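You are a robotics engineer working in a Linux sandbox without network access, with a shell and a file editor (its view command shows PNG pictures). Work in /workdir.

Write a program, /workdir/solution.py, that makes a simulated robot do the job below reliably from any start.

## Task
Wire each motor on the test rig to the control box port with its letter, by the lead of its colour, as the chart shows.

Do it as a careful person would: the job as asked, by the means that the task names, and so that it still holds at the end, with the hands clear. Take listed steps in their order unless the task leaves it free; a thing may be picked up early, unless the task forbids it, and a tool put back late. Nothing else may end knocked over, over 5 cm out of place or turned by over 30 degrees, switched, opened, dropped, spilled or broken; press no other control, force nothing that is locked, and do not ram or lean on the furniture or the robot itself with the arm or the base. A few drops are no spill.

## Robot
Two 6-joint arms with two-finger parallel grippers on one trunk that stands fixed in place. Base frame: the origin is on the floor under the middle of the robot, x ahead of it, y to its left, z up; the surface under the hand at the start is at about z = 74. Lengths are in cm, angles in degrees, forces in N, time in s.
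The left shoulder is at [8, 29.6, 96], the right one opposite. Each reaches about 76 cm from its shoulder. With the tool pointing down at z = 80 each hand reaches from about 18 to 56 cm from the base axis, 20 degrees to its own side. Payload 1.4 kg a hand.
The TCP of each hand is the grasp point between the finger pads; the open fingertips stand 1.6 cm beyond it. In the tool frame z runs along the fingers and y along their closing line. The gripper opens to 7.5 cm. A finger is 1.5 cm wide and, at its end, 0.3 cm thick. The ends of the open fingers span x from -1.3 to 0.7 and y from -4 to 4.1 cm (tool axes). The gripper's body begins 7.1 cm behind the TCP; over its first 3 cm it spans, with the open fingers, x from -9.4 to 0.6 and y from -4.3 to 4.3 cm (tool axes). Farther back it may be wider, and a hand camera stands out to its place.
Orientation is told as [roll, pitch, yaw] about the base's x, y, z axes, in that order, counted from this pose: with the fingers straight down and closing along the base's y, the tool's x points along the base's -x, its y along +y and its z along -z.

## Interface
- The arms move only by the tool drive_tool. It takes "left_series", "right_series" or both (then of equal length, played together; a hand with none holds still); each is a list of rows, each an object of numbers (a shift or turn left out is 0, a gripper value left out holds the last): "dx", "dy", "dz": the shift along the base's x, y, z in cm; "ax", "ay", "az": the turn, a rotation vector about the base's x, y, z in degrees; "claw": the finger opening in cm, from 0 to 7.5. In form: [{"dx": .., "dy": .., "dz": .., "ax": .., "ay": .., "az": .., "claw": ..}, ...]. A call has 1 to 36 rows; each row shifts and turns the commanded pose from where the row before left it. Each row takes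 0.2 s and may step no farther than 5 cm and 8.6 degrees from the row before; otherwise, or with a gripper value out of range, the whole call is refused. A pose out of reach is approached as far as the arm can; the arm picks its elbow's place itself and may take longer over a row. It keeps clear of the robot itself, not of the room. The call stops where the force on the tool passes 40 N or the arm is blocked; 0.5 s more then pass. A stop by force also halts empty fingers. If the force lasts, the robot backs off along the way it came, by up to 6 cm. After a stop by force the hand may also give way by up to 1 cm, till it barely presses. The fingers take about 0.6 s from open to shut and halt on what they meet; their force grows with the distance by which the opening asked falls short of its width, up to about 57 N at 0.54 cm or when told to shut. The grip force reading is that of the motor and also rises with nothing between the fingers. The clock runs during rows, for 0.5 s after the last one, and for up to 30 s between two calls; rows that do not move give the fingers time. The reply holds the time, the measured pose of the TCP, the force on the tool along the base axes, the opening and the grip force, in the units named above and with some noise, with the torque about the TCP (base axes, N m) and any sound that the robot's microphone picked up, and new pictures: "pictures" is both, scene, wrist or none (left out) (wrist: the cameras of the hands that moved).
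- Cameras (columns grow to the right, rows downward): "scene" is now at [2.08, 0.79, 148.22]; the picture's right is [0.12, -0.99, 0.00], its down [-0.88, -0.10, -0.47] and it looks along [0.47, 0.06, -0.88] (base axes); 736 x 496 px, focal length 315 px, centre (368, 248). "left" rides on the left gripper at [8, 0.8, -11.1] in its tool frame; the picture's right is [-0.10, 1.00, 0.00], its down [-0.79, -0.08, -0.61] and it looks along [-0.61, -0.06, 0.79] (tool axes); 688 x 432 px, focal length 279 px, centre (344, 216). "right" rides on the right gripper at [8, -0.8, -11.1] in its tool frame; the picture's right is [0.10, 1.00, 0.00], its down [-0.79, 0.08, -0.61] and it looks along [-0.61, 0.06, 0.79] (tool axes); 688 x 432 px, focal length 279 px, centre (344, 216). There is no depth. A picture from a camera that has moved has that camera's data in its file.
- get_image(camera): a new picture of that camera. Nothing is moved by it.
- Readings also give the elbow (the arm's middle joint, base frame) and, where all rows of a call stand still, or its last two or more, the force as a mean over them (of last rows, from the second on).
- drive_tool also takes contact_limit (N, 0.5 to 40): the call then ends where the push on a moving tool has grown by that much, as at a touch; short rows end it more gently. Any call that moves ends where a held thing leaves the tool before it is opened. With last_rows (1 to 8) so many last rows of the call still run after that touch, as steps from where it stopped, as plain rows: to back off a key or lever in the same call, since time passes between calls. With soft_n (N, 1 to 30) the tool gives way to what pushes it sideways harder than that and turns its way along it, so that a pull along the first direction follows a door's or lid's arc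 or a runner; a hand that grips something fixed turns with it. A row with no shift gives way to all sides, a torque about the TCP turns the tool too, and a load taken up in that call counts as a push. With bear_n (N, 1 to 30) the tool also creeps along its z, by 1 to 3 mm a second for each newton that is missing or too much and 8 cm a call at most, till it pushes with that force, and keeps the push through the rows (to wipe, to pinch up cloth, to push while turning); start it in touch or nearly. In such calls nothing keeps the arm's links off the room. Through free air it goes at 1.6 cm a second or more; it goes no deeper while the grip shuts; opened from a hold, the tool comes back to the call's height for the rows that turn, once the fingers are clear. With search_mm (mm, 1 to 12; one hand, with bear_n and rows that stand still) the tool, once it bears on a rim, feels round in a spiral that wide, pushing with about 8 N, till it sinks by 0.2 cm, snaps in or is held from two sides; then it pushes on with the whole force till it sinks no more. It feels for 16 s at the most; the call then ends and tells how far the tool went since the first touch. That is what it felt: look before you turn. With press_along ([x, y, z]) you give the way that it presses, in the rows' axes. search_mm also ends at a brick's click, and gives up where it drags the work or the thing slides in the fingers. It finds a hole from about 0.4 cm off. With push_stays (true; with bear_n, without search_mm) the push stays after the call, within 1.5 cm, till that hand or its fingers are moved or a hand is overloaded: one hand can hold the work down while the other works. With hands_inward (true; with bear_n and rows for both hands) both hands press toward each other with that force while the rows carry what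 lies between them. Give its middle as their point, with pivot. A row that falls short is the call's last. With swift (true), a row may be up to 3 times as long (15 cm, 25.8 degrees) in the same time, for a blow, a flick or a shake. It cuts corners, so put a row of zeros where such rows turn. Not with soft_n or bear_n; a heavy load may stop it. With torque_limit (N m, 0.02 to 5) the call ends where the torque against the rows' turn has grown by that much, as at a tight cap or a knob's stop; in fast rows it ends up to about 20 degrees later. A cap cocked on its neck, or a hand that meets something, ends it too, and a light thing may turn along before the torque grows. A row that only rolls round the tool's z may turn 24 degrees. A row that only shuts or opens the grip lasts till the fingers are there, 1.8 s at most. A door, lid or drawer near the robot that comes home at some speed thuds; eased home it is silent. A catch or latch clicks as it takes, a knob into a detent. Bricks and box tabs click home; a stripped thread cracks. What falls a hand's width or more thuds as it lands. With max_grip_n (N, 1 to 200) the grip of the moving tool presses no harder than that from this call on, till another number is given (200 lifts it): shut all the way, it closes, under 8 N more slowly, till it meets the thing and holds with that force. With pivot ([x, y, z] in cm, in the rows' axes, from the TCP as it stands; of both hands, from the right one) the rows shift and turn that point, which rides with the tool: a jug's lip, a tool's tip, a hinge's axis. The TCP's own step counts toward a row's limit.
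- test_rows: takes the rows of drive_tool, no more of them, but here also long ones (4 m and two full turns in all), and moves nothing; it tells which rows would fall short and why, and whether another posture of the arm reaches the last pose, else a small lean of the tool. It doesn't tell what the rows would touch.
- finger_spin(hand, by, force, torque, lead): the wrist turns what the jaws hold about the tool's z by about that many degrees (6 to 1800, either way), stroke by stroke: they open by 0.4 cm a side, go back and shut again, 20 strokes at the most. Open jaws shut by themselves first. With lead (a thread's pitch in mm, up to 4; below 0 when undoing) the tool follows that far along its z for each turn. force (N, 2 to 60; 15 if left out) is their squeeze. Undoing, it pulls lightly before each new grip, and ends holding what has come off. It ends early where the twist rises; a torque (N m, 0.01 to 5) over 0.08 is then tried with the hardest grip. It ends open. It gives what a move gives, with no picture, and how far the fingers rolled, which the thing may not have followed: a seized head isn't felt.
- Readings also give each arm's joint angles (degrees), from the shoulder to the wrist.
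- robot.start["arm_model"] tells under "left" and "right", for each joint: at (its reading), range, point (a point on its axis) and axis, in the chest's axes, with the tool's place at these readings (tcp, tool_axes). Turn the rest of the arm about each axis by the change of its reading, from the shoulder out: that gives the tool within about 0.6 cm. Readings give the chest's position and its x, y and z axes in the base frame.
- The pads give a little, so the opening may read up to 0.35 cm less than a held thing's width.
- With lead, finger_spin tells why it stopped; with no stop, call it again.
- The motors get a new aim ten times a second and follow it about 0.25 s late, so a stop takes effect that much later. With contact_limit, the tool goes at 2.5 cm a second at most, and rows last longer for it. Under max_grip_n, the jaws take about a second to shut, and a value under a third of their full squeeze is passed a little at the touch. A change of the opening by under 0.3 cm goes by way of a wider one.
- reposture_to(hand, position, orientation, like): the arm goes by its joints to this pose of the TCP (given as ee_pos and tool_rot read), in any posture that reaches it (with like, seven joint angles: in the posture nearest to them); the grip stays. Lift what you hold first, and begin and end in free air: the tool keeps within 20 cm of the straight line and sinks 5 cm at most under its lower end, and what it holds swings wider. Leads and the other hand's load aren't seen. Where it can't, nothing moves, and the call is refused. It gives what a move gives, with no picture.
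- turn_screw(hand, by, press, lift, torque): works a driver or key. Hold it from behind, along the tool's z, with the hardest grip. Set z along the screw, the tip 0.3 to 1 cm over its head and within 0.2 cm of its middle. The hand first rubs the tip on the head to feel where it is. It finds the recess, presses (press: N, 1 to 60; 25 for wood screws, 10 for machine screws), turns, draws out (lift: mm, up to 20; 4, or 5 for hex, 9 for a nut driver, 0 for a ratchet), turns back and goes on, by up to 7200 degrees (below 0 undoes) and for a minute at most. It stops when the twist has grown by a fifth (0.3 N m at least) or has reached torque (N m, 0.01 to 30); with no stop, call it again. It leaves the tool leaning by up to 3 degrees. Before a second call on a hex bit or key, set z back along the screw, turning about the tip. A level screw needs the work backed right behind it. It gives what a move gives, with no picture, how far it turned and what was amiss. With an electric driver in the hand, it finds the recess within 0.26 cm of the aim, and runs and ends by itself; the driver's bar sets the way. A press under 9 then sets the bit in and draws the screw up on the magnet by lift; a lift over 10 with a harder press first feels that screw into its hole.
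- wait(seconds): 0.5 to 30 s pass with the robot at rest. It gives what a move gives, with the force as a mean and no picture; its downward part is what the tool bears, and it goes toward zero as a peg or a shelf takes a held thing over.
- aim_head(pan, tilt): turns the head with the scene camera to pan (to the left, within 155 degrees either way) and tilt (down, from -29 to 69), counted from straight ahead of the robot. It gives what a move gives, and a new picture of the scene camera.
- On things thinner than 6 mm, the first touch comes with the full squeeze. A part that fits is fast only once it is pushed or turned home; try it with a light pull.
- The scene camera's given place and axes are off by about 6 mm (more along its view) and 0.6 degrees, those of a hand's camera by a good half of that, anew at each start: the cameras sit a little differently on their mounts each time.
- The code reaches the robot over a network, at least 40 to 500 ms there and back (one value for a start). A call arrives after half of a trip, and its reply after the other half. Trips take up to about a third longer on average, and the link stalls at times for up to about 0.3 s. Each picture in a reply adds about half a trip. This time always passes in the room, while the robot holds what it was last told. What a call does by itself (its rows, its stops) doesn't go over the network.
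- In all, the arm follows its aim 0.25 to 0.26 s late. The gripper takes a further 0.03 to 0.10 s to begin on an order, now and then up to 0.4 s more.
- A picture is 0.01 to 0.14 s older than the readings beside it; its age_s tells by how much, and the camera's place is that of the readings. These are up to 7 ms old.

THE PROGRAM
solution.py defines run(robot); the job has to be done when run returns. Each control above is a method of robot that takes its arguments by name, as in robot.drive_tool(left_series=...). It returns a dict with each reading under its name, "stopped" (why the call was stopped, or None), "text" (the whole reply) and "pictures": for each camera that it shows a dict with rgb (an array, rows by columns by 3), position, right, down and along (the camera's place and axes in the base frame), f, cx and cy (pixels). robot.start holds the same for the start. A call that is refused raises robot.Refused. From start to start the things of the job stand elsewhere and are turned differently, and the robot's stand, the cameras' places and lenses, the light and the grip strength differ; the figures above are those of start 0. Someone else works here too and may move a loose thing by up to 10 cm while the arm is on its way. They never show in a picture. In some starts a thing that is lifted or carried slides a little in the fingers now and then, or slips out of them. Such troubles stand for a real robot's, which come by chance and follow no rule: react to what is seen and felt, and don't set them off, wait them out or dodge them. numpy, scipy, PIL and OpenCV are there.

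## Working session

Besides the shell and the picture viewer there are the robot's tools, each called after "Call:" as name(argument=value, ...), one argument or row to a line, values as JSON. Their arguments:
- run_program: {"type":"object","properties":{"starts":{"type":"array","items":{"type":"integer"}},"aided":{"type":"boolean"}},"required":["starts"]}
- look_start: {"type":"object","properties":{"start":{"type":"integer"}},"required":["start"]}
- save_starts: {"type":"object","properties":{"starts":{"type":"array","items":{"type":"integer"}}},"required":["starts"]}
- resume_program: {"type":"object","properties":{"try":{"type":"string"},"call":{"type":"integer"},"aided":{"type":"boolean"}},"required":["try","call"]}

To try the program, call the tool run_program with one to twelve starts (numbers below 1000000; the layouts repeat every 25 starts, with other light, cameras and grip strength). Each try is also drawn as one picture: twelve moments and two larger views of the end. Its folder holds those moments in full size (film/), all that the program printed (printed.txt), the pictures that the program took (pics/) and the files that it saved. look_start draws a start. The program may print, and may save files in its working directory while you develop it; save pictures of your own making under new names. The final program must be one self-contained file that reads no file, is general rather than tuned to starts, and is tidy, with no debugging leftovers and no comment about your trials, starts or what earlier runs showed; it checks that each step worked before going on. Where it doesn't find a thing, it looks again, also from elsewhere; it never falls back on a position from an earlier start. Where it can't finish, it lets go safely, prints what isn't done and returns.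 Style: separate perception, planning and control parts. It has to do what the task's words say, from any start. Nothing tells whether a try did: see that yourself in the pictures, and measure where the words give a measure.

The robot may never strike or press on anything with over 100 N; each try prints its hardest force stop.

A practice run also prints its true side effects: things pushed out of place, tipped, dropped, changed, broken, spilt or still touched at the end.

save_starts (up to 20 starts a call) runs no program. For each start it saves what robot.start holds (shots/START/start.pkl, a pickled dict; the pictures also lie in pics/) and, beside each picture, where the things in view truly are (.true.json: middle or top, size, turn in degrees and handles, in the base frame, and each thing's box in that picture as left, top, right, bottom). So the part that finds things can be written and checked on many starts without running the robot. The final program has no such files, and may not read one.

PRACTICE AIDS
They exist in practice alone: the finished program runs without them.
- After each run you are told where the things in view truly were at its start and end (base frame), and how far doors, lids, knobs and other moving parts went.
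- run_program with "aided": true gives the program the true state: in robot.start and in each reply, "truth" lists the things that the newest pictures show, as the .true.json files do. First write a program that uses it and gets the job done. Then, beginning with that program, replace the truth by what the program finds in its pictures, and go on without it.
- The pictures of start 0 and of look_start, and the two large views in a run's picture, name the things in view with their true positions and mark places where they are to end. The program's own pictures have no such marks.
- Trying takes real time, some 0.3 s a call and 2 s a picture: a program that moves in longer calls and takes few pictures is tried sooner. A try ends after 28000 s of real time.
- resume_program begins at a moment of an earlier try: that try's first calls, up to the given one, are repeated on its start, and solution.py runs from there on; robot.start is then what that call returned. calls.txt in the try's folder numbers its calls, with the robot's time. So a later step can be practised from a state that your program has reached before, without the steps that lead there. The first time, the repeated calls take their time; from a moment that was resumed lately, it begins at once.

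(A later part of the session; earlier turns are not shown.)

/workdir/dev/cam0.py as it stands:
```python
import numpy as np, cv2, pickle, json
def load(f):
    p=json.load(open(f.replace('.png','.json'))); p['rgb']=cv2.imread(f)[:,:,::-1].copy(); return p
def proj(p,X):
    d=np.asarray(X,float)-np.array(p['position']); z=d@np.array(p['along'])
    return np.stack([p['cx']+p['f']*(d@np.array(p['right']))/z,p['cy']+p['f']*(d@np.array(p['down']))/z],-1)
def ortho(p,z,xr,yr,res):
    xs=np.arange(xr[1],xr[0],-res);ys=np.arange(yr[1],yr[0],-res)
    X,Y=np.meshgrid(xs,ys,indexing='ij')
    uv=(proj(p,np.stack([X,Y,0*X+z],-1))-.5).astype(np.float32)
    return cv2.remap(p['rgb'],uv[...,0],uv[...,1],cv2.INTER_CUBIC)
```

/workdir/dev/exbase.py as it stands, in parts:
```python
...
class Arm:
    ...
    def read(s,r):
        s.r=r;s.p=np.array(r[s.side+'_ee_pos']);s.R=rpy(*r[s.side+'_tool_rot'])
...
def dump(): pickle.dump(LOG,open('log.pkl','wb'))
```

View /workdir/v/a.png

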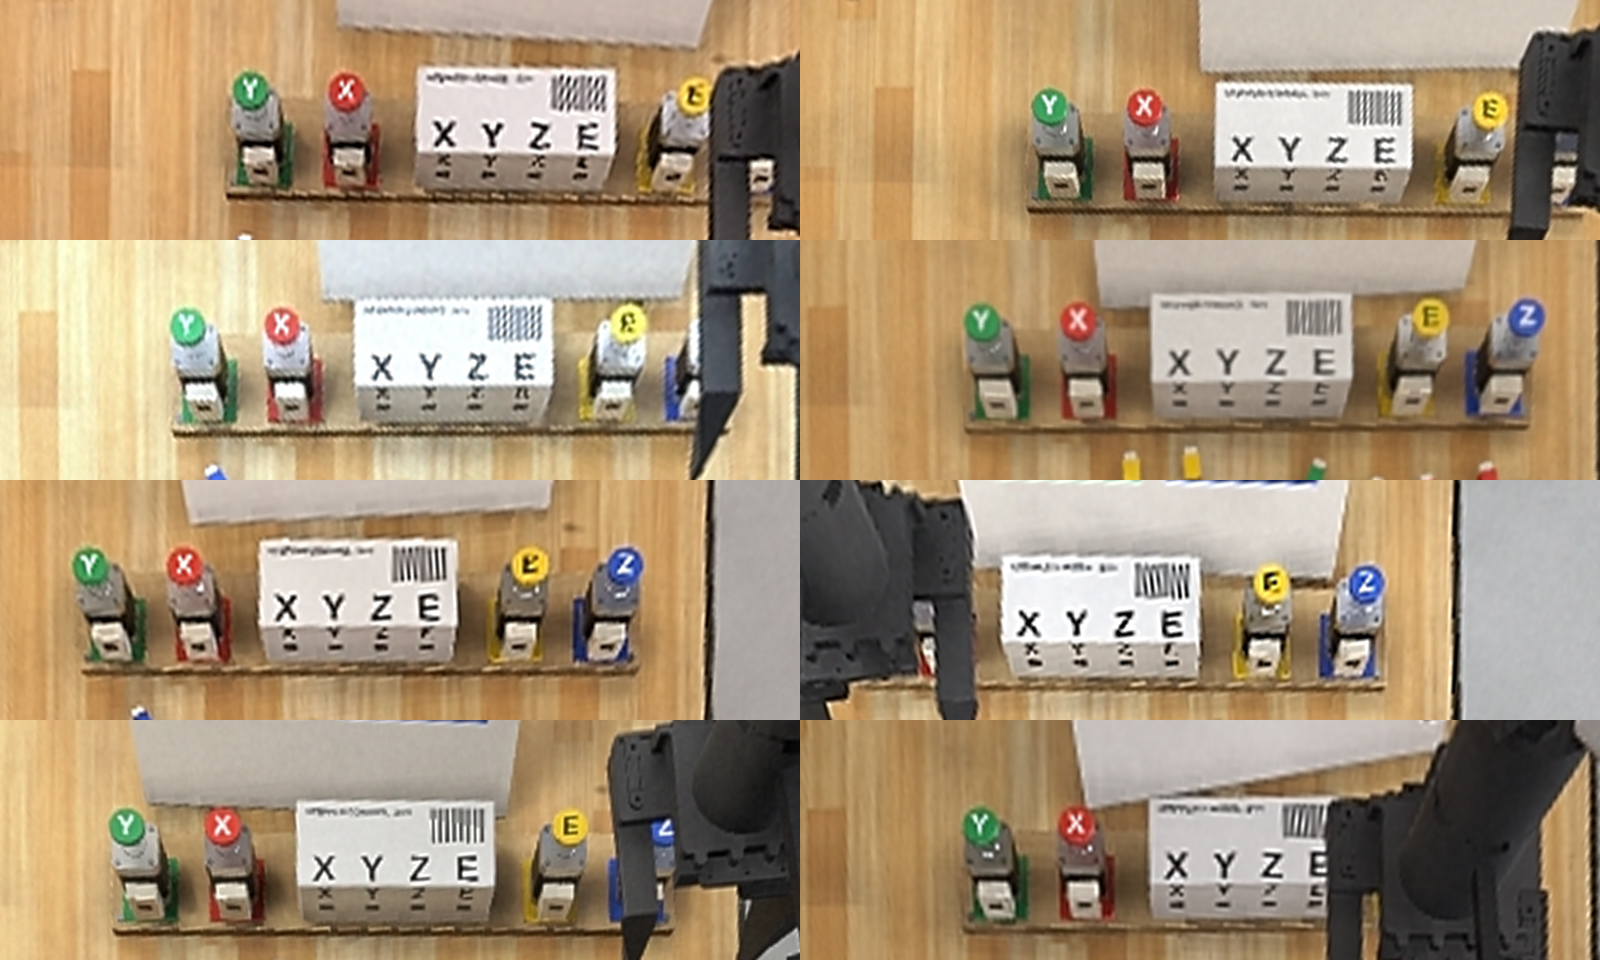

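View /workdir/v/b.png

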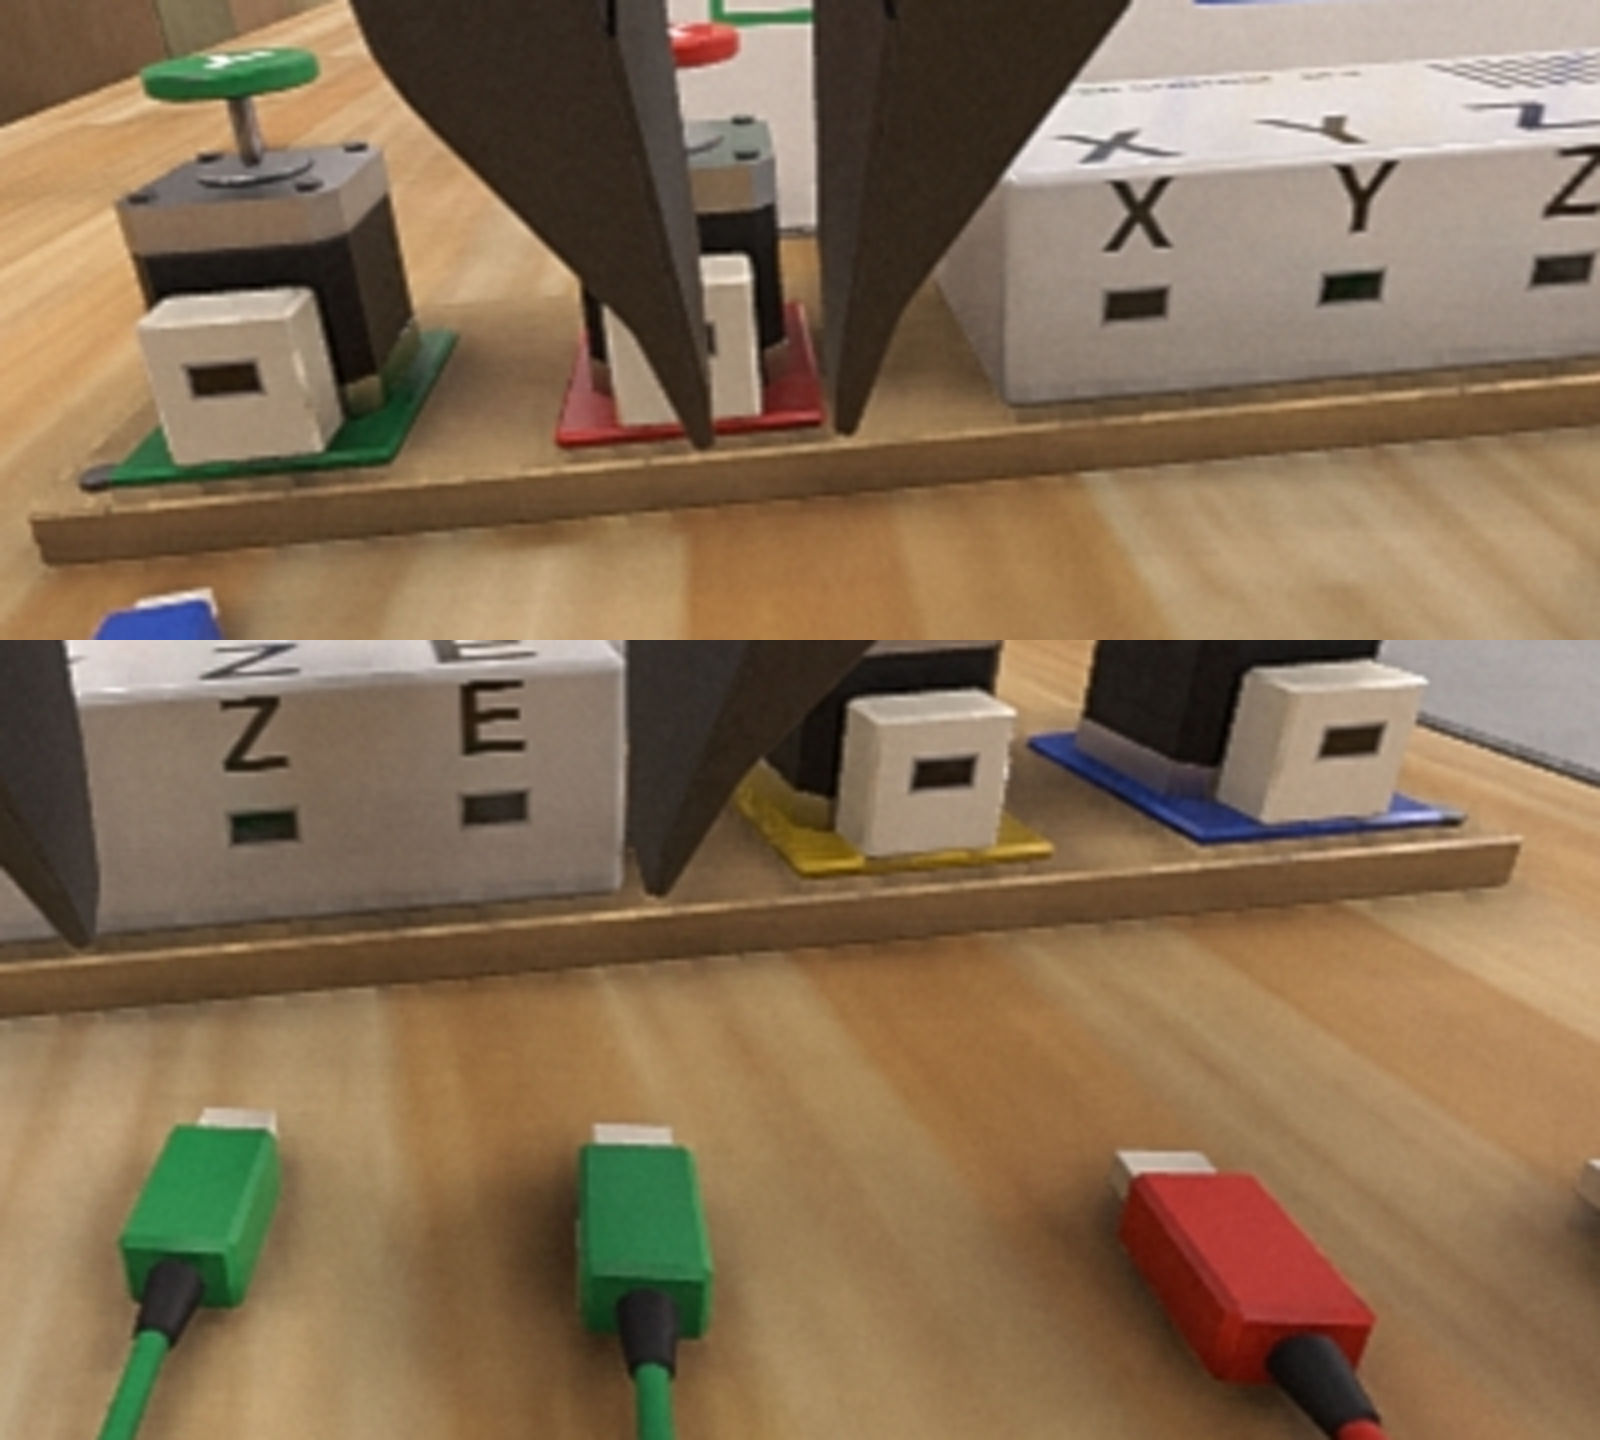

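```bash
cd /workdir; cat > dev/m1.py <<'EOF'
import sys; sys.path.insert(0,'dev')
from cam0 import *
from scipy.spatial.transform import Rotation as Rot
from scipy.optimize import least_squares
LOG=pickle.load(open('runs/004_start0/log.pkl','rb'))
def moved(p,v,about):
    Q=Rot.from_rotvec(v[:3],degrees=True).as_matrix()
    q=dict(p)
    for k in('right','down','along'): q[k]=Q@np.array(p[k])
    q['position']=about+Q@(np.array(p['position'])-about)+v[3:]
    return q
def plugpts(t):
    a=np.radians(t['yaw']+90);R=np.array([[np.cos(a),-np.sin(a),0],[np.sin(a),np.cos(a),0],[0,0,1]])
    P=[[x,y,z] for x in(-2.1,2.1) for y in(-.8,.8) for z in(-.6,.6)]
    return np.array(P)@R.T+t['centre']
if __name__=='__main__':
  print(LOG[3][2]['truth'] if 0 else type(LOG[3][2]['truth']), LOG[4][2]['truth'])
EOF
python3 dev/m1.py | cut -c1-1500
```

```text
<class 'list'> [{'name': 'blue motor lead', 'centre': [35.8, 33.2, 74.3], 'corners': [[45.3, 31.6, 74.6], [44.4, 37.5, 74.6], [28.4, 33.9, 74.2], [28.7, 30.1, 74.2]], 'top_z': 74.6}, {'name': 'blue plug', 'centre': [46.5, 37.9, 74.6], 'size': [1.6, 1.2, 4.2], 'yaw': -81.0, 'tilt': 90, 'foot_top_z': [74.0, 75.2]}, {'name': 'blue plug', 'centre': [47.4, 31.9, 74.6], 'size': [1.6, 1.2, 4.2], 'yaw': -81.0, 'tilt': 90, 'foot_top_z': [74.0, 75.2]}, {'name': 'yellow motor lead', 'centre': [28.6, 19.8, 74.3], 'corners': [[38.2, 21.1, 74.6], [21.8, 22.9, 74.2], [20.9, 19.3, 74.2], [37.1, 15.2, 74.6]], 'top_z': 74.6}, {'name': 'yellow plug', 'centre': [40.3, 20.7, 74.6], 'size': [1.6, 1.2, 4.2], 'yaw': -101.0, 'tilt': 90, 'foot_top_z': [74.0, 75.2]}, {'name': 'yellow plug', 'centre': [39.1, 14.8, 74.6], 'size': [1.6, 1.2, 4.2], 'yaw': -101.0, 'tilt': 90, 'foot_top_z': [74.0, 75.2]}, {'name': 'green motor lead', 'centre': [33.8, 6.0, 74.3],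 'corners': [[43.4, 7.1, 74.6], [27.1, 9.3, 74.2], [26.0, 5.7, 74.2], [42.2, 1.2, 74.6]], 'top_z': 74.6}, {'name': 'green plug', 'centre': [45.5, 6.6, 74.6], 'size': [1.6, 1.2, 4.2], 'yaw': -102.0, 'tilt': 90, 'foot_top_z': [74.0, 75.2]}, {'name': 'green plug', 'centre': [44.2, 0.8, 74.6], 'size': [1.6, 1.2, 4.2], 'yaw': -102.0, 'tilt': 90, 'foot_top_z': [74.0, 75.2]}, {'name': 'red motor lead', 'centre': [31.0, -7.4, 74.3], 'corners': [[40.5, -6.0, 74.6], [24.2, -4.4, 74.2], [23.2, -8.0, 74.2], [39.5, -11.9, 74.6]], 'top_z': 74.6}, {'name': 'red plug
```

```bash
cd /workdir; cat > dev/edge0.py <<'EOF'
import sys; sys.path.insert(0,'dev')
from cam0 import *
from scipy.spatial.transform import Rotation as Rot
from scipy.optimize import least_squares
from scipy.ndimage import map_coordinates
def moved(p,v,about):
    Q=Rot.from_rotvec(v[:3],degrees=True).as_matrix()
    q=dict(p)
    for k in('right','down','along'): q[k]=Q@np.array(p[k])
    q['position']=about+Q@(np.array(p['position'])-about)+v[3:]
    return q
def rz(a):
    a=np.radians(a);return np.array([[np.cos(a),-np.sin(a),0],[np.sin(a),np.cos(a),0],[0,0,1]])
def show(p,segs,crop=None,k=3,pts=None,color=(255,0,255)):
    im=cv2.resize(p['rgb'][:,:,::-1],None,fx=k,fy=k,interpolation=cv2.INTER_CUBIC)
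    for a,b in segs:
        if min((a-p['position'])@p['along'],(b-p['position'])@p['along'])<1: continue
        u=(proj(p,[a,b])*k-.5)*16
        cv2.line(im,tuple(u[0].astype(int)),tuple(u[1].astype(int)),color,1,cv2.LINE_AA,4)
    if pts is not None:
        for u in pts: cv2.circle(im,tuple((u*k).astype(int)),1,(0,255,255),-1)
    if im.shape[1]==688*k: im=im[::-1,::-1]
    if crop: im=im[crop[1]*k:crop[3]*k,crop[0]*k:crop[2]*k]
    return np.ascontiguousarray(im)
def boxsegs(lo,hi):
    S=[]
    for ax in range(3):
        o=[i for i in range(3) if i!=ax]
        for u in (lo,hi):
            for v in (lo,hi):
                a=np.array(lo,float);a[o[0]]=u[o[0]];a[o[1]]=v[o[1]];b=a.copy();b[ax]=hi[ax];S.append((a,b))
    return S
EOF
cat > dev/m1.py <<'EOF'
from edge0 import *
LOG=pickle.load(open('runs/004_start0/log.pkl','rb'))
V=[(s,r['pictures'][s],np.array(r[s+'_ee_pos']),r) for _,s,r in LOG if s and s in r['pictures']]
truth=[t for t in LOG[4][2]['truth'] if 'plug' in t['name']]
def masks(rgb):
    h=cv2.cvtColor(rgb,cv2.COLOR_RGB2HSV).astype(float);H,S,Vv=h[...,0]*2,h[...,1]/255,h[...,2]
    ok=Vv>50
    return dict(blue=ok&(abs(H-228)<20)&(S>.45),green=ok&(abs(H-140)<30)&(S>.45),red=ok&((H<12)|(H>345))&(S>.55),yellow=ok&(abs(H-46)<8)&(S>.7))
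out=[];res=[]
for s,p,tcp,r in V:
    p={k:(np.array(v) if k!='f' else v) for k,v in p.items()}
    M=masks(p['rgb']);obs=[]
    for t in truth:
        P=np.array([[x,y,z] for x in(-1.3,1.3) for y in(-.8,.8) for z in(-.6,.6)])@rz(t['yaw']+90).T+t['centre']
        if ((P-p['position'])@p['along']).min()<3: continue
        u=proj(p,P)
        m=cv2.morphologyEx(M[t['name'].split()[0]].astype(np.uint8),cv2.MORPH_OPEN,np.ones((5,5),np.uint8))
        n,l,st,c=cv2.connectedComponentsWithStats(m)
        if n<2: continue
        d=np.linalg.norm(c[1:]+.5-u.mean(0),axis=1);i=d.argmin()+1
        ar=cv2.contourArea(cv2.convexHull(u.astype(np.float32)))
        if d.min()<30 and .6<st[i,4]/ar<1.4 and st[i,0]>0 and st[i,1]>0 and st[i,0]+st[i,2]<688: obs.append((P,c[i]+.5))
    def cen(u):
        m=cv2.moments(cv2.convexHull(u.astype(np.float32)));return np.array([m['m10'],m['m01']])/m['m00']
    f=lambda v:np.r_[np.concatenate([cen(proj(moved(p,v,tcp),P))-c for P,c in obs]+[[]]),v[:3]/4,v[3:]/.7]
    o=least_squares(f,np.zeros(6)+.01,diff_step=1e-2,x_scale=1,jac=lambda v:np.array([(f(v+e*.02)-f(v-e*.02))/.04 for e in np.eye(6)]).T)
    print(s,tcp,len(obs),np.round(o.x,2),np.round(o.fun[:-6].std(),2))
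    q=moved(p,o.x,tcp);res.append((s,p,tcp,o.x))
    segs=[]
    for t in truth:
        for a,b in boxsegs([-1.3,-.8,-.6],[1.3,.8,.6]): segs.append((rz(t['yaw']+90)@a+t['centre'],rz(t['yaw']+90)@b+t['centre']))
    out.append(show(q,segs,k=2))
pickle.dump(res,open('dev/poses.pkl','wb'))
cv2.imwrite('v/a.png',np.vstack([out[1][400:],out[6][400:],out[8][400:]]))
EOF
python3 dev/m1.py
```

```text
left [35.98 21.93 88.1 ] 1 [-1.47  0.87 -0.54 -0.09 -0.2  -0.06] 0.01
left [39.89 21.9  82.06] 1 [-1.48  0.98 -0.12 -0.23 -0.4  -0.17] 0.01
left [45.84 21.91 80.08] 1 [-0.63  0.15  0.1  -0.03 -0.06 -0.08] 0.0
left [45.89 21.98 80.1 ] 1 [-0.89  0.16  0.05 -0.02 -0.09 -0.11] 0.0
left [45.92 11.89 80.1 ] 0 [0. 0. 0. 0. 0. 0.] nan
left [45.98  3.91 80.13] 1 [-0.97  1.24 -1.64 -0.39 -0.31 -0.  ] 0.01
left [46.12  3.85 80.24] 1 [-1.14  0.41  0.34 -0.15 -0.25 -0.21] 0.0
left [45.94  3.94 84.11] 3 [-0.25  1.15 -0.2  -0.31 -0.57 -0.03] 0.11
left [43.93  4.02 89.84] 4 [ 0.4   1.05  0.04 -0.14 -0.5   0.19] 0.17
left [40.   20.46 78.98] 0 [0. 0. 0. 0. 0. 0.] nan
right [ 39.86 -12.05  86.11] 4 [-1.96  0.45 -1.6  -0.14 -0.46  0.19] 0.27
right [ 45.72 -11.92  80.13] 3 [-1.41  0.51 -1.11 -0.11 -0.45  0.1 ] 0.12
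right [45.89 -1.92 80.1 ] 3 [-2.43  0.54 -2.   -0.05 -0.46  0.1 ] 0.36
right [45.96 -1.95 80.12] 3 [-2.48  0.61 -2.1  -0.07 -0.47  0.08] 0.32
numpy/_core/_methods.py:222: RuntimeWarning: Degrees of freedom <= 0 for slice
  ret = _var(a, axis=axis, dtype=dtype, out=out, ddof=ddof,
numpy/_core/_methods.py:180: RuntimeWarning: invalid value encountered in divide
  arrmean = um.true_divide(arrmean, div, out=arrmean,
numpy/_core/_methods.py:214: RuntimeWarning: invalid value encountered in scalar divide
  ret = ret.dtype.type(ret / rcount)
```

View /workdir/v/a.png

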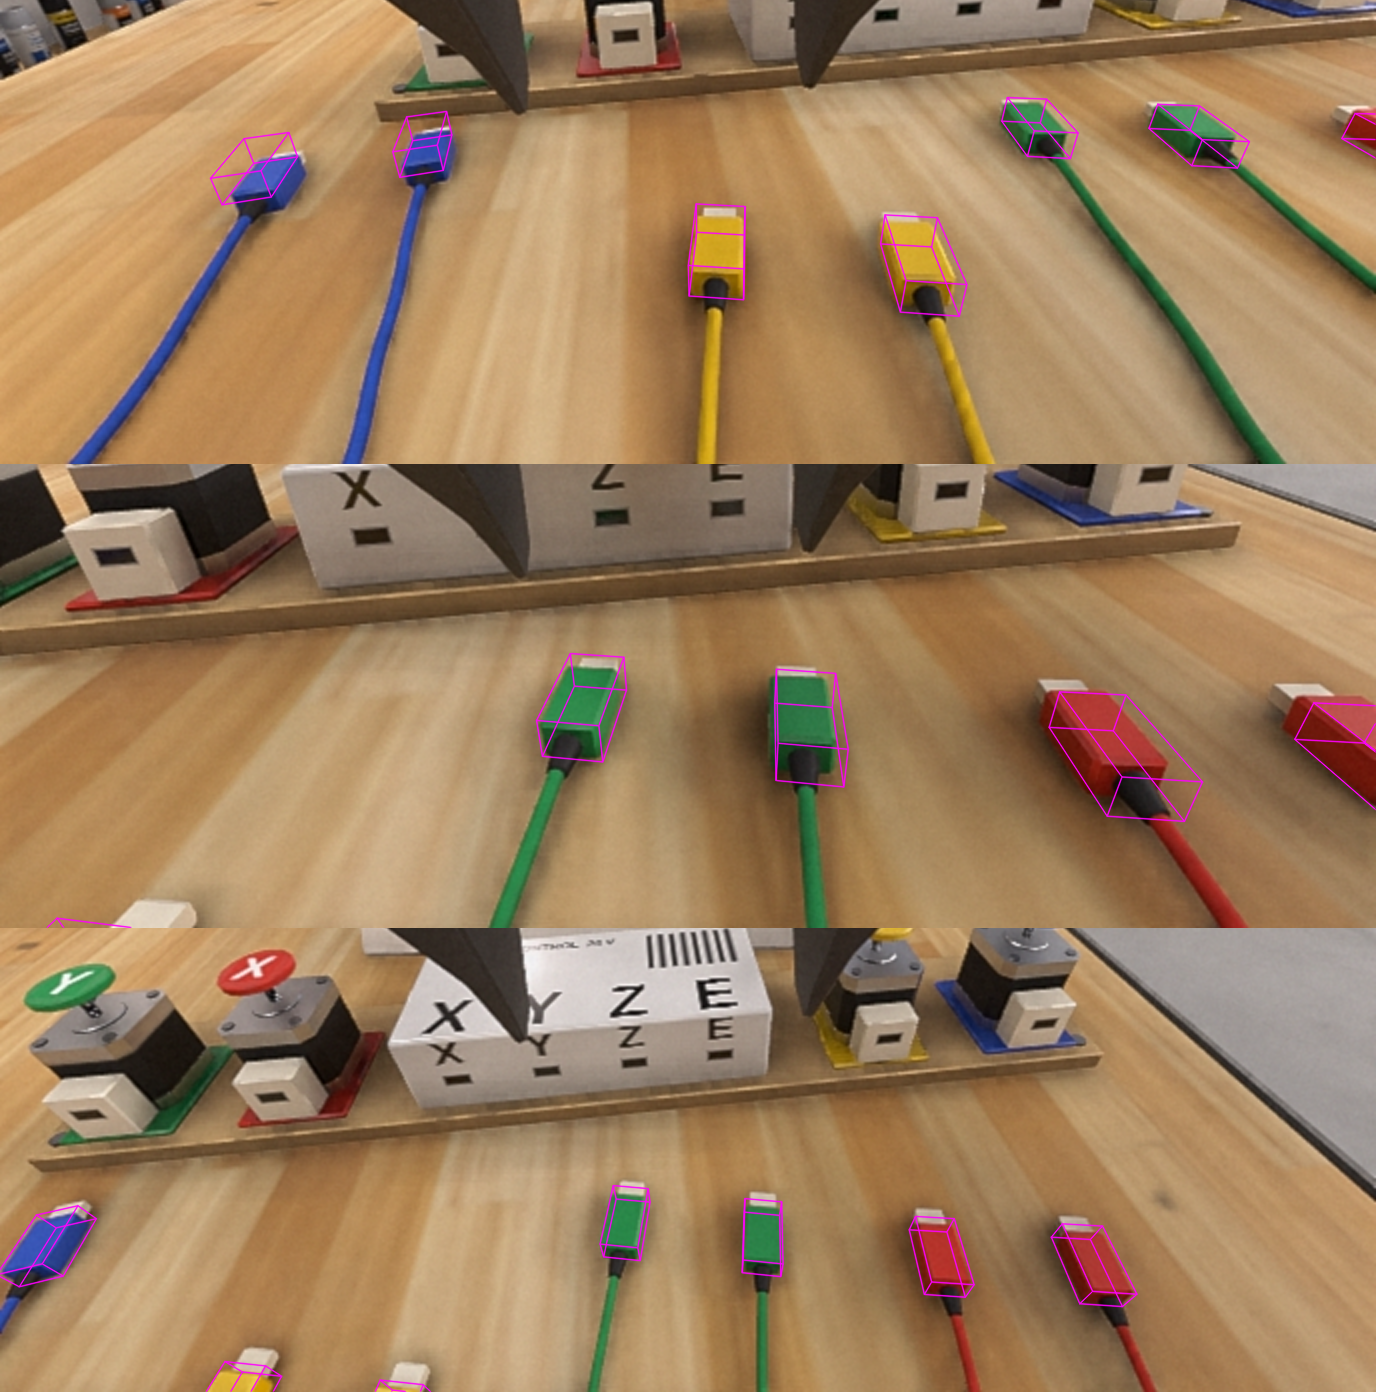

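```bash
cd /workdir; cat > dev/m2.py <<'EOF'
from edge0 import *
res=pickle.load(open('dev/poses.pkl','rb'))
s,p,tcp,v=res[8];q=moved(p,v,tcp)
def ray(u,w):
    u=688-u/2;w=432-(w-928+400)/2
    return q['along']+q['right']*(u-344)/q['f']+q['down']*(w-216)/q['f']
def onz(u,w,z): d=ray(u,w);return q['position']+d*(z-q['position'][2])/d[2]
def onx(u,w,x): d=ray(u,w);return q['position']+d*(x-q['position'][0])/d[0]
print(onz(38,1173,74),onz(1097,1066,74))
x0=onz(38,1173,74)[0]/2+onz(1097,1066,74)[0]/2
print(onx(29,1162,x0),onx(1102,1053,x0))
for n,u in dict(bl=(422,1107),br=(768,1074),pl=(238,1127),pr=(347,1117),pb=(384,1033)).items(): print(n,onz(*u,74.9))
x1=onz(422,1107,74.9)[0]
for u in [(78,1114),(272,1097),(457,1079),(546,1071),(634,1062),(720,1055),(888,1039),(1044,1024),(392,1043),(773,1013),(232,1084),(296,1078),(255,1121),(312,1115)]: print(u,onx(*u,x1).round(2))
EOF
python3 dev/m2.py
```

```text
[51.68998489 36.05202365 74.        ] [ 51.59969229 -19.76395141  74.        ]
[51.64483859 35.71275504 75.00751127] [ 51.64483859 -19.60921187  75.05139325]
bl [52.70620199 17.19766311 74.9       ]
br [52.60852911 -1.23682337 74.9       ]
pl [52.59751528 26.42419069 74.9       ]
pr [52.54132974 20.96363306 74.9       ]
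pb [58.58237723 20.99391344 74.9       ]
(78, 1114) [52.71 32.89 76.95]
(272, 1097) [52.71 23.87 76.82]
(457, 1079) [52.71 14.85 76.82]
(546, 1071) [52.71 10.39 76.77]
(634, 1062) [52.71  5.88 76.81]
(720, 1055) [52.71  1.4  76.71]
(888, 1039) [52.71 -7.63 76.68]
(1044, 1024) [ 52.71 -16.32  76.67]
(392, 1043) [52.71 17.01 79.78]
(773, 1013) [52.71 -1.23 79.42]
(232, 1084) [52.71 25.15 78.03]
(296, 1078) [52.71 22.18 78.02]
(255, 1121) [52.71 25.53 75.11]
(312, 1115) [52.71 22.69 75.14]
```

```bash
cd /workdir; cat > dev/ba.py <<'EOF'
from edge0 import *
from scipy.spatial import ConvexHull
res=pickle.load(open('dev/poses.pkl','rb'))
LOG=pickle.load(open('runs/004_start0/log.pkl','rb'))
truth=[t for t in LOG[4][2]['truth'] if 'plug' in t['name']]
P0=dict(ox=52.65,oy=8.1,yaw=0,bx=1.0,by=27.7,bz=1.0,wy=9.2,hz=5.6,sw=.68,sh=.28,sz=2.8,mz=2.8,p1=2.25,p2=6.75,m1=15.7,m2=24.7,
 kw=1.45,kz=4.05,kx=0.0,kd=1.6,px0=-.1,px1=5.9,pw=2.7,pt=.2,dx=3.4,dz=8.4,dr=1.6,dt=.3,rear=-1.2,front=1.3,hw=.8,hh=.6,tip=2.1,tw=.6,th=.22)
N=list(P0)
def rigsegs(m):
    S=[]
    def add(a,b,n): S.append((np.array(a,float),np.array(b,float),n))
    add([-m['bx'],-m['by'],0],[-m['bx'],m['by'],0],40)
    add([-m['bx'],-m['by'],m['bz']],[-m['bx'],m['by'],m['bz']],40)
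    add([0,-m['wy'],m['bz']],[0,m['wy'],m['bz']],20)
    add([0,-m['wy'],m['hz']],[0,m['wy'],m['hz']],20)
    for g in(1,-1):
        add([-m['bx'],g*m['by'],0],[-m['bx'],g*m['by'],m['bz']],3)
        add([0,g*m['wy'],m['bz']],[0,g*m['wy'],m['hz']],8)
        for y,x,z in((m['p1'],0,m['sz']),(m['p2'],0,m['sz']),(m['m1'],m['kx'],m['mz']),(m['m2'],m['kx'],m['mz'])):
            y=g*y
            for h in(1,-1):
                add([x,y-m['sw']*.7,z+h*m['sh']],[x,y+m['sw']*.7,z+h*m['sh']],4)
                add([x,y+h*m['sw'],z-m['sh']*.4],[x,y+h*m['sw'],z+m['sh']*.4],3)
        for y in(g*m['m1'],g*m['m2']):
            z0=m['bz']+m['pt']
            for h in(1,-1):
                add([m['kx'],y+h*m['kw'],z0],[m['kx'],y+h*m['kw'],m['kz']],4)
                add([m['px0'],y+h*m['pw'],z0],[m['px0']+1,y+h*m['pw'],z0],2)
            add([m['kx'],y-m['kw'],m['kz']],[m['kx'],y+m['kw'],m['kz']],4)
            add([m['kx'],y-m['kw'],z0],[m['kx'],y+m['kw'],z0],4)
            add([m['kd'],y-m['kw'],m['kz']],[m['kd'],y+m['kw'],m['kz']],4)
            add([m['px0'],y-m['pw'],m['bz']],[m['px0'],y+m['pw'],m['bz']],6)
    return S
def model(m,dp,cam,hulls):
    R=rz(m['yaw']);o=np.array([m['ox'],m['oy'],74])
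    S=[(R@a+o,R@b+o,n) for a,b,n in rigsegs(m)]
    objs=[]
    for y in(m['m1'],m['m2'],-m['m1'],-m['m2']):
        a=np.arange(16)*np.pi/8
        objs.append((np.array([[m['dx']+m['dr']*np.cos(t),y+m['dr']*np.sin(t),z] for z in(m['dz'],m['dz']-m['dt']) for t in a])@R.T+o,1))
    for t,d in zip(truth,dp):
        Q=rz(t['yaw']+90+d[2]);c=np.array(t['centre'])+[d[0],d[1],0]
        objs.append((np.array([[x,y,z] for x in(m['rear'],m['front']) for y in(-m['hw'],m['hw']) for z in(-m['hh'],m['hh'])])@Q.T+c,5))
        S.append((Q@[m['tip'],-m['tw'],m['th']]+c,Q@[m['tip'],m['tw'],m['th']]+c,5))
        S.append((Q@[m['rear'],-m['hw'],m['hh']]+c,Q@[m['rear'],m['hw'],m['hh']]+c,4))
    for i,(P,n) in enumerate(objs):
        if i not in hulls: hulls[i]=ConvexHull(proj(cam,P)).vertices if ((P-cam['position'])@cam['along']).min()>3 else []
        h=hulls[i]
        for j in range(len(h)): S.append((P[h[j-1]],P[h[j]],n))
    return S
def samples(S):
    X=[];T=[]
    for a,b,n in S:
        for t in (np.arange(n)+1)/(n+1): X.append(a+(b-a)*t);T.append((b-a)/np.linalg.norm(b-a))
    return np.array(X),np.array(T)
def gmask(rgb):
    m=cv2.morphologyEx((cv2.GaussianBlur(rgb,(0,0),1).max(2)<85).astype(np.uint8),cv2.MORPH_OPEN,np.ones((3,3),np.uint8))
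    n,l=cv2.connectedComponents(m);ids=np.bincount(l[300:,250:450].ravel());ids[0]=0
    return cv2.dilate((l==ids.argmax()).astype(np.uint8),np.ones((9,9),np.uint8))
def measure(cam,X,T,r,gm):
    u=proj(cam,X);t=proj(cam,X+T*.01)-u;t/=np.linalg.norm(t,axis=1)[:,None];n=t[:,::-1]*[1,-1]
    s=np.arange(-r-1,r+1.01,.25);img=cam['rgb'].astype(np.float32)
    prof=0
    for k in(-1,0,1):
        g=(u[:,None]+n[:,None]*s[None,:,None]+k*t[:,None]-.5).astype(np.float32)
        prof=prof+cv2.remap(img,g[...,0],g[...,1],cv2.INTER_CUBIC)/3
    d=np.linalg.norm(prof[:,6:]-prof[:,:-6],axis=2);ss=s[3:-3]
    i=(d*np.exp(-ss**2/(2*r*r))).argmax(1);k=np.arange(len(u))
    for _ in range(3):
        i=np.clip(i,1,len(ss)-2);i=i+np.where(d[k,i+1]>d[k,i],1,np.where(d[k,i-1]>d[k,i],-1,0))
    ok=(i>0)&(i<len(ss)-1);i=np.clip(i,1,len(ss)-2)
    a,b,c=d[k,i-1],d[k,i],d[k,i+1];off=ss[i]+.25*np.clip(.5*(a-c)/(a-2*b+c-1e-9),-1,1)
    ok&=(b>20)&(u[:,0]>4)&(u[:,0]<684)&(u[:,1]>4)&(u[:,1]<428)&((X-cam['position'])@cam['along']>3)
    ui=np.clip(u.astype(int),0,[687,431]);ok&=gm[ui[:,1],ui[:,0]]==0
    return u+n*off[:,None],n,ok
if __name__=='__main__':
    use=[0,1,3,4,6,7,8,9,10,11,12]
    V=[res[i] for i in use]
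    x=np.r_[list(P0.values()),np.zeros(24),np.concatenate([np.array([-1.2,1,-.3,-.25,-.5,0]) if v[0]=='left' and i not in(5,6) else v[3] for i,v in enumerate(V)])]
    x0=x.copy();G=[gmask(v[1]['rgb']) for v in V];nm=len(N)
    def un(x): return dict(zip(N,x[:nm])),x[nm:nm+24].reshape(8,3),x[nm+24:].reshape(-1,6)
    for it,r in enumerate([9,9,7,7,5,5,4,3,3,2,2,2,1.5,1.5]):
        m,dp,cv=un(x);H=[];B=[];Js=[];Rs=[]
        for j,(v,gm) in enumerate(zip(V,G)):
            cam=moved(v[1],cv[j],v[2]);hull={}
            X,T=samples(model(m,dp,cam,hull));q,n,ok=measure(cam,X,T,r,gm)
            def f(x,X=None):
                m,dp,cv=un(x);c=moved(v[1],cv[j],v[2])
                if X is None: X=samples(model(m,dp,c,hull))[0]
                return ((proj(c,X)-q)*n).sum(1)[ok]
            e=f(x,X);J=np.zeros((len(e),len(x)))
            for k in (range(nm+24) if it>3 else range(3)): y=x.copy();y[k]+=1e-4;J[:,k]=(f(y)-e)/1e-4
            for k in range(nm+24+6*j,nm+30+6*j): y=x.copy();y[k]+=1e-4;J[:,k]=(f(y,X)-e)/1e-4
            Js.append(J);Rs.append(e)
        J=np.vstack(Js);e=np.concatenate(Rs)
        sg=np.r_[np.full(nm,.4),np.tile([.02,.02,.3],8),np.tile([3,3,3,.6,.6,.6],len(V))]
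        d=np.zeros(len(x))
        for _ in range(15):
            w=1/(1+((e+J@d)/(r*.25))**2)**2/ (r*.5)**2
            d=-np.linalg.solve(J.T@(J*w[:,None])+np.diag(sg**-2.),J.T@(w*e)+(x-x0)/sg**2)
        x=x+d;print(r,len(e),np.median(abs(e)).round(2))
    m,dp,cv=un(x);print({k:round(float(v),3) for k,v in m.items()});print(dp.round(2))
    out=[]
    for v,c in zip(V,cv):
        print(v[0],v[2],c.round(2));cam=moved(v[1],c,v[2])
        out.append(show(cam,[(a,b) for a,b,n in model(m,dp,cam,{})],k=3,crop=(100,120,660,330)))
    cv2.imwrite('v/a.png',np.vstack([out[2],out[4]]));cv2.imwrite('v/b.png',np.vstack([out[6],out[9]]))
    pickle.dump((m,dp,cv,V),open('dev/ba.pkl','wb'))
EOF
time python3 dev/ba.py
```

```text
9 5518 2.72
9 5693 1.64
7 5635 1.33
7 5615 1.28
5 5505 0.99
5 5665 0.33
4 5654 0.28
3 5635 0.24
3 5629 0.22
2 5575 0.21
2 5567 0.19
2 5569 0.19
1.5 5406 0.18
1.5 5412 0.17
{'ox': 52.367, 'oy': 7.993, 'yaw': 0.013, 'bx': 0.474, 'by': 27.968, 'bz': 1.037, 'wy': 9.034, 'hz': 6.016, 'sw': 0.624, 'sh': 0.313, 'sz': 3.403, 'mz': 3.383, 'p1': 2.202, 'p2': 6.594, 'm1': 15.506, 'm2': 24.009, 'kw': 1.33, 'kz': 4.5, 'kx': 0.032, 'kd': 1.694, 'px0': 0.479, 'px1': 5.9, 'pw': 2.652, 'pt': 0.644, 'dx': 3.559, 'dz': 8.688, 'dr': 1.548, 'dt': 0.475, 'rear': -1.135, 'front': 1.15, 'hw': 0.739, 'hh': 0.544, 'tip': 1.989, 'tw': 0.6, 'th': 0.205}
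[[ 0.   -0.02 -0.06]
 [ 0.01  0.01 -0.09]
 [-0.03  0.01  0.  ]
 [ 0.03  0.01  0.04]
 [-0.03  0.03  0.05]
 [ 0.02 -0.02  0.01]
 [ 0.01 -0.   -0.01]
 [-0.01 -0.01  0.04]]
left [35.98 21.93 88.1 ] [ 0.06 -0.53  0.07 -0.63 -0.61  0.33]
left [39.89 21.9  82.06] [ 0.09 -0.23 -0.03 -0.66 -0.64  0.31]
left [45.89 21.98 80.1 ] [ 0.09 -0.32 -0.07 -0.65 -0.69  0.34]
left [45.92 11.89 80.1 ] [ 0.14 -0.35 -0.08 -0.56 -0.54  0.3 ]
left [46.12  3.85 80.24] [ 0.29 -0.33 -0.14 -0.58 -0.53  0.19]
left [45.94  3.94 84.11] [ 0.35 -0.56 -0.09 -0.54 -0.69  0.24]
left [43.93  4.02 89.84] [ 0.3  -0.59  0.1  -0.47 -0.53  0.21]
left [40.   20.46 78.98] [ 0.36 -0.28  0.09 -0.75 -0.54  0.32]
right [ 39.86 -12.05  86.11] [-1.81 -0.16 -1.19 -0.04 -0.57  0.12]
right [ 45.72 -11.92  80.13] [-1.7   0.11 -1.2  -0.07 -0.52  0.24]
right [45.89 -1.92 80.1 ] [-1.89 -0.33 -1.09  0.09 -0.55  0.09]
real	0m38.550s
user	0m40.727s
sys	0m0.176s
```

View /workdir/v/a.png

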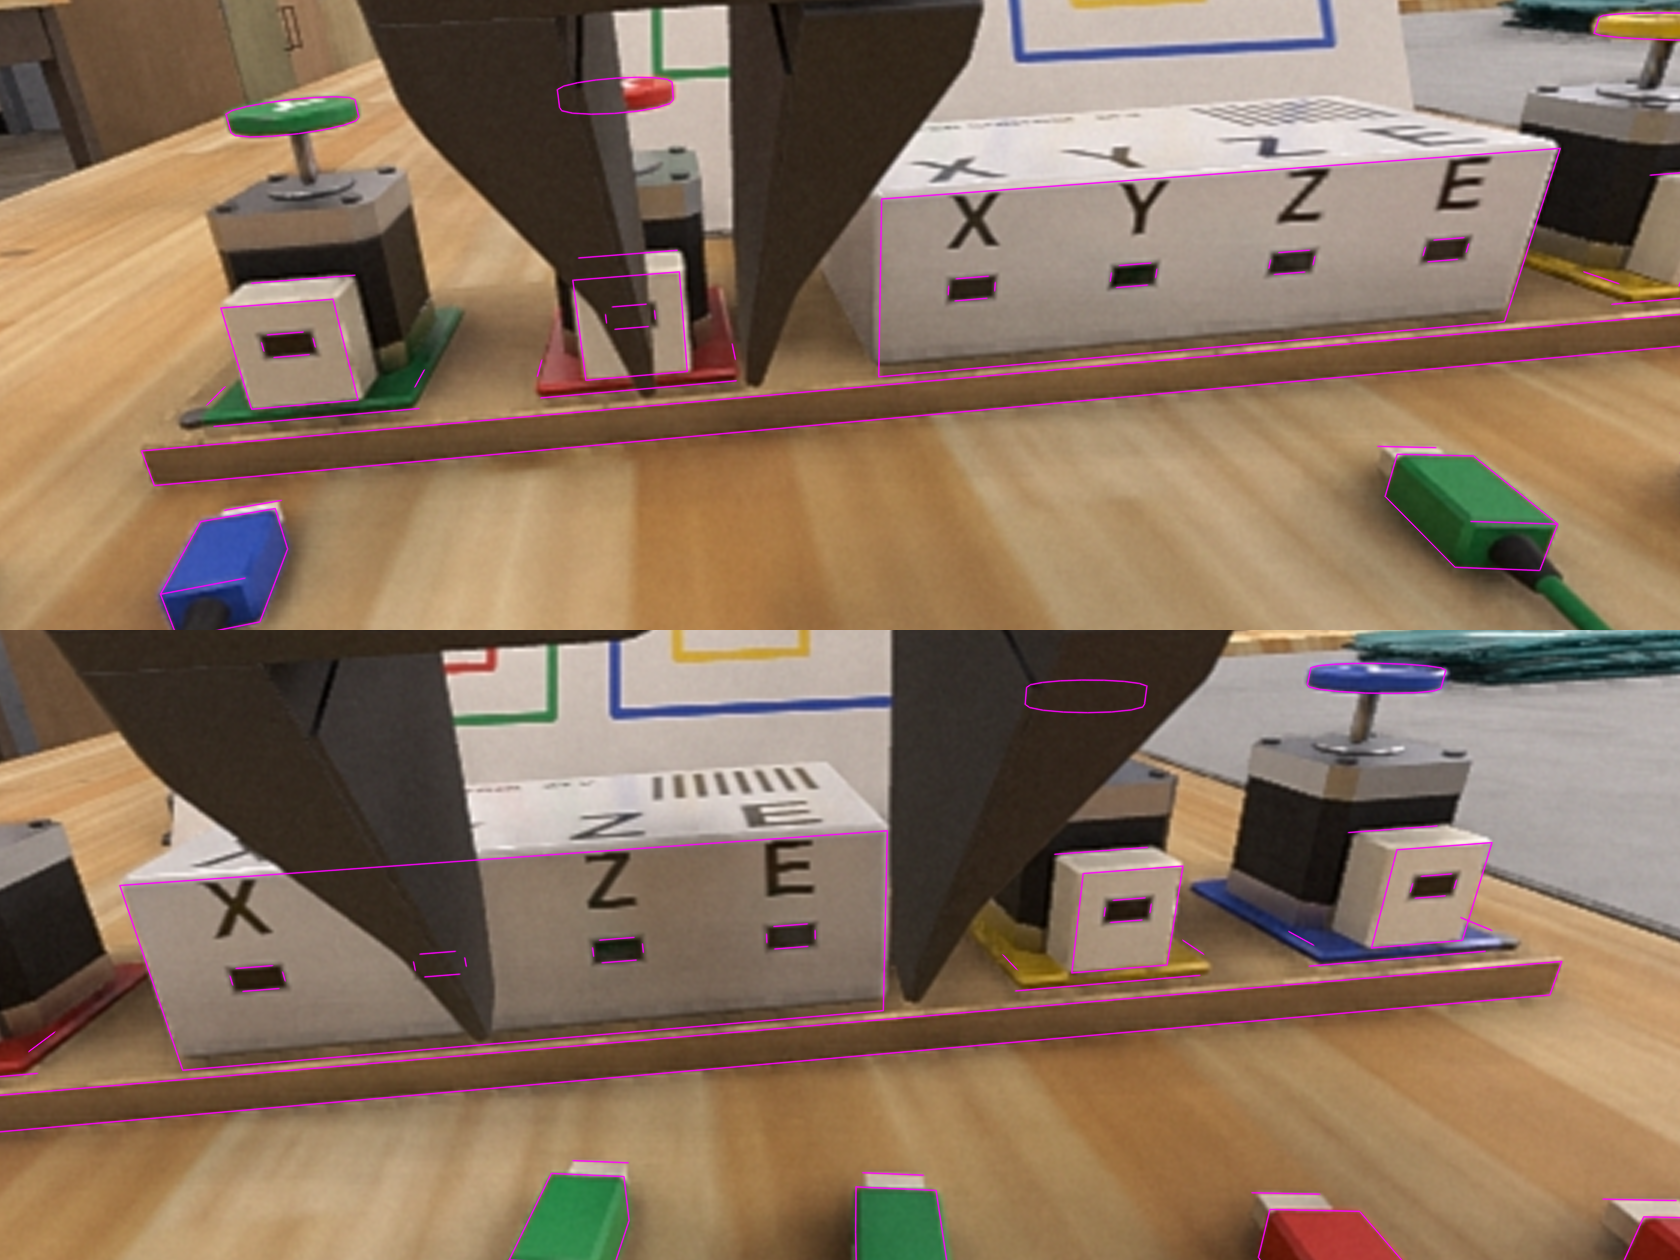

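```bash
cd /workdir; python3 - <<'EOF'
s=open('dev/ba.py').read()
s=s.replace("P0=dict(ox=52.65,oy=8.1,yaw=0,bx=1.0,by=27.7,bz=1.0,wy=9.2,hz=5.6,sw=.68,sh=.28,sz=2.8,mz=2.8,p1=2.25,p2=6.75,m1=15.7,m2=24.7,\n kw=1.45,kz=4.05,kx=0.0,kd=1.6,px0=-.1,px1=5.9,pw=2.7,pt=.2,dx=3.4,dz=8.4,dr=1.6,dt=.3,rear=-1.2,front=1.3,hw=.8,hh=.6,tip=2.1,tw=.6,th=.22)",
"P0=dict(ox=52.37,oy=8.0,yaw=0,bx=.5,by=28,bz=1.1,zb=1.45,wy=9.03,hz=6.0,sw=.625,sh=.31,sz=3.4,mz=3.4,p1=2.2,p2=6.6,m1=15.5,m2=24.0,\n kw=1.33,kz=4.5,kx=0.0,kd=1.7,px0=.3,px1=6.3,pw=2.8,pz=1.25,z0=1.68,dx=3.56,dz=8.7,dr=1.55,dt=.47,rear=-1.2,front=1.2,hw=.8,hh=.6,ch=.12,tip=2.0,tw=.6,th=.2,mt=6.3,mx=1.6,mw=1.7,mb=5.5)")
s=s.replace("add([0,-m['wy'],m['bz']],[0,m['wy'],m['bz']],20)","add([0,-m['wy'],m['zb']],[0,m['wy'],m['zb']],20)")
s=s.replace("z0=m['bz']+m['pt']","z0=m['z0']")
s=s.replace("                add([m['px0'],y+h*m['pw'],z0],[m['px0']+1,y+h*m['pw'],z0],2)\n","                add([m['px0'],y+h*m['pw'],m['pz']+.1],[m['px0']+2,y+h*m['pw'],m['pz']+.1],3)\n")
s=s.replace("add([m['px0'],y-m['pw'],m['bz']],[m['px0'],y+m['pw'],m['bz']],6)","add([m['px0'],y-m['pw'],m['pz']],[m['px0'],y+m['pw'],m['pz']],6)\n            add([m['mx'],y-m['mw'],m['mb']],[m['mx'],y+m['mw'],m['mb']],6)")
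s=s.replace("np.array([[x,y,z] for x in(m['rear'],m['front']) for y in(-m['hw'],m['hw']) for z in(-m['hh'],m['hh'])])@Q.T+c,5","np.array([np.array([x,y,z])-np.sign([x,y,z])*m['ch']*(1-np.eye(3)[k]) for k in range(3) for x in(m['rear'],m['front']) for y in(-m['hw'],m['hw']) for z in(-m['hh'],m['hh'])])@Q.T+c,-5")
s=s.replace("for j in range(len(h)): S.append((P[h[j-1]],P[h[j]],n))","for j in range(len(h)):\n            if n>0 or np.linalg.norm(P[h[j-1]]-P[h[j]])>.6: S.append((P[h[j-1]],P[h[j]],abs(n)))")
s=s.replace("        S.append((Q@[m['rear'],-m['hw'],m['hh']]+c,Q@[m['rear'],m['hw'],m['hh']]+c,4))\n","")
s=s.replace("np.concatenate([np.array([-1.2,1,-.3,-.25,-.5,0]) if v[0]=='left' and i not in(5,6) else v[3] for i,v in enumerate(V)])]","pickle.load(open('dev/ba.pkl','rb'))[2].ravel()]")
s=s.replace("enumerate([9,9,7,7,5,5,4,3,3,2,2,2,1.5,1.5])","enumerate([3,3,3,2,2,2,1.5,1.5])").replace("if it>3","if it>-1").replace("open('dev/ba.pkl','wb')","open('dev/ba2.pkl','wb')")
open('dev/ba2.py','w').write(s)
EOF
python3 dev/ba2.py
```

```text
3 5650 0.3
3 5658 0.17
3 5655 0.17
2 5607 0.16
2 5613 0.15
2 5613 0.15
1.5 5560 0.15
1.5 5560 0.14
{'ox': 52.401, 'oy': 8.012, 'yaw': -0.006, 'bx': 0.51, 'by': 27.947, 'bz': 1.042, 'zb': 1.446, 'wy': 9.04, 'hz': 6.003, 'sw': 0.625, 'sh': 0.313, 'sz': 3.385, 'mz': 3.381, 'p1': 2.202, 'p2': 6.6, 'm1': 15.498, 'm2': 23.998, 'kw': 1.331, 'kz': 4.497, 'kx': 0.005, 'kd': 1.656, 'px0': 0.35, 'px1': 6.3, 'pw': 2.766, 'pz': 1.286, 'z0': 1.685, 'dx': 3.552, 'dz': 8.672, 'dr': 1.546, 'dt': 0.476, 'rear': -1.169, 'front': 1.236, 'hw': 0.803, 'hh': 0.605, 'ch': 0.144, 'tip': 2.011, 'tw': 0.6, 'th': 0.201, 'mt': 6.3, 'mx': 1.442, 'mw': 1.7, 'mb': 5.46}
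[[ 0.   -0.02 -0.01]
 [ 0.01  0.02  0.  ]
 [-0.03 -0.01 -0.  ]
 [ 0.04 -0.01  0.03]
 [-0.03  0.04  0.02]
 [ 0.02 -0.01 -0.06]
 [ 0.01 -0.   -0.01]
 [-0.01 -0.01  0.02]]
left [35.98 21.93 88.1 ] [ 0.02 -0.39 -0.   -0.57 -0.55  0.35]
left [39.89 21.9  82.06] [ 0.07 -0.15 -0.1  -0.62 -0.6   0.31]
left [45.89 21.98 80.1 ] [ 0.06 -0.15 -0.13 -0.6  -0.66  0.35]
left [45.92 11.89 80.1 ] [ 0.14 -0.24 -0.1  -0.53 -0.51  0.3 ]
left [46.12  3.85 80.24] [ 0.3  -0.2  -0.16 -0.56 -0.51  0.19]
left [45.94  3.94 84.11] [ 0.34 -0.34 -0.12 -0.49 -0.67  0.25]
left [43.93  4.02 89.84] [ 0.29 -0.37  0.08 -0.4  -0.51  0.23]
left [40.   20.46 78.98] [ 0.34 -0.2   0.03 -0.71 -0.51  0.33]
right [ 39.86 -12.05  86.11] [-1.79 -0.1  -1.18  0.01 -0.55  0.11]
right [ 45.72 -11.92  80.13] [-1.7   0.03 -1.2  -0.02 -0.48  0.2 ]
right [45.89 -1.92 80.1 ] [-1.87 -0.31 -1.05  0.12 -0.55  0.08]
```

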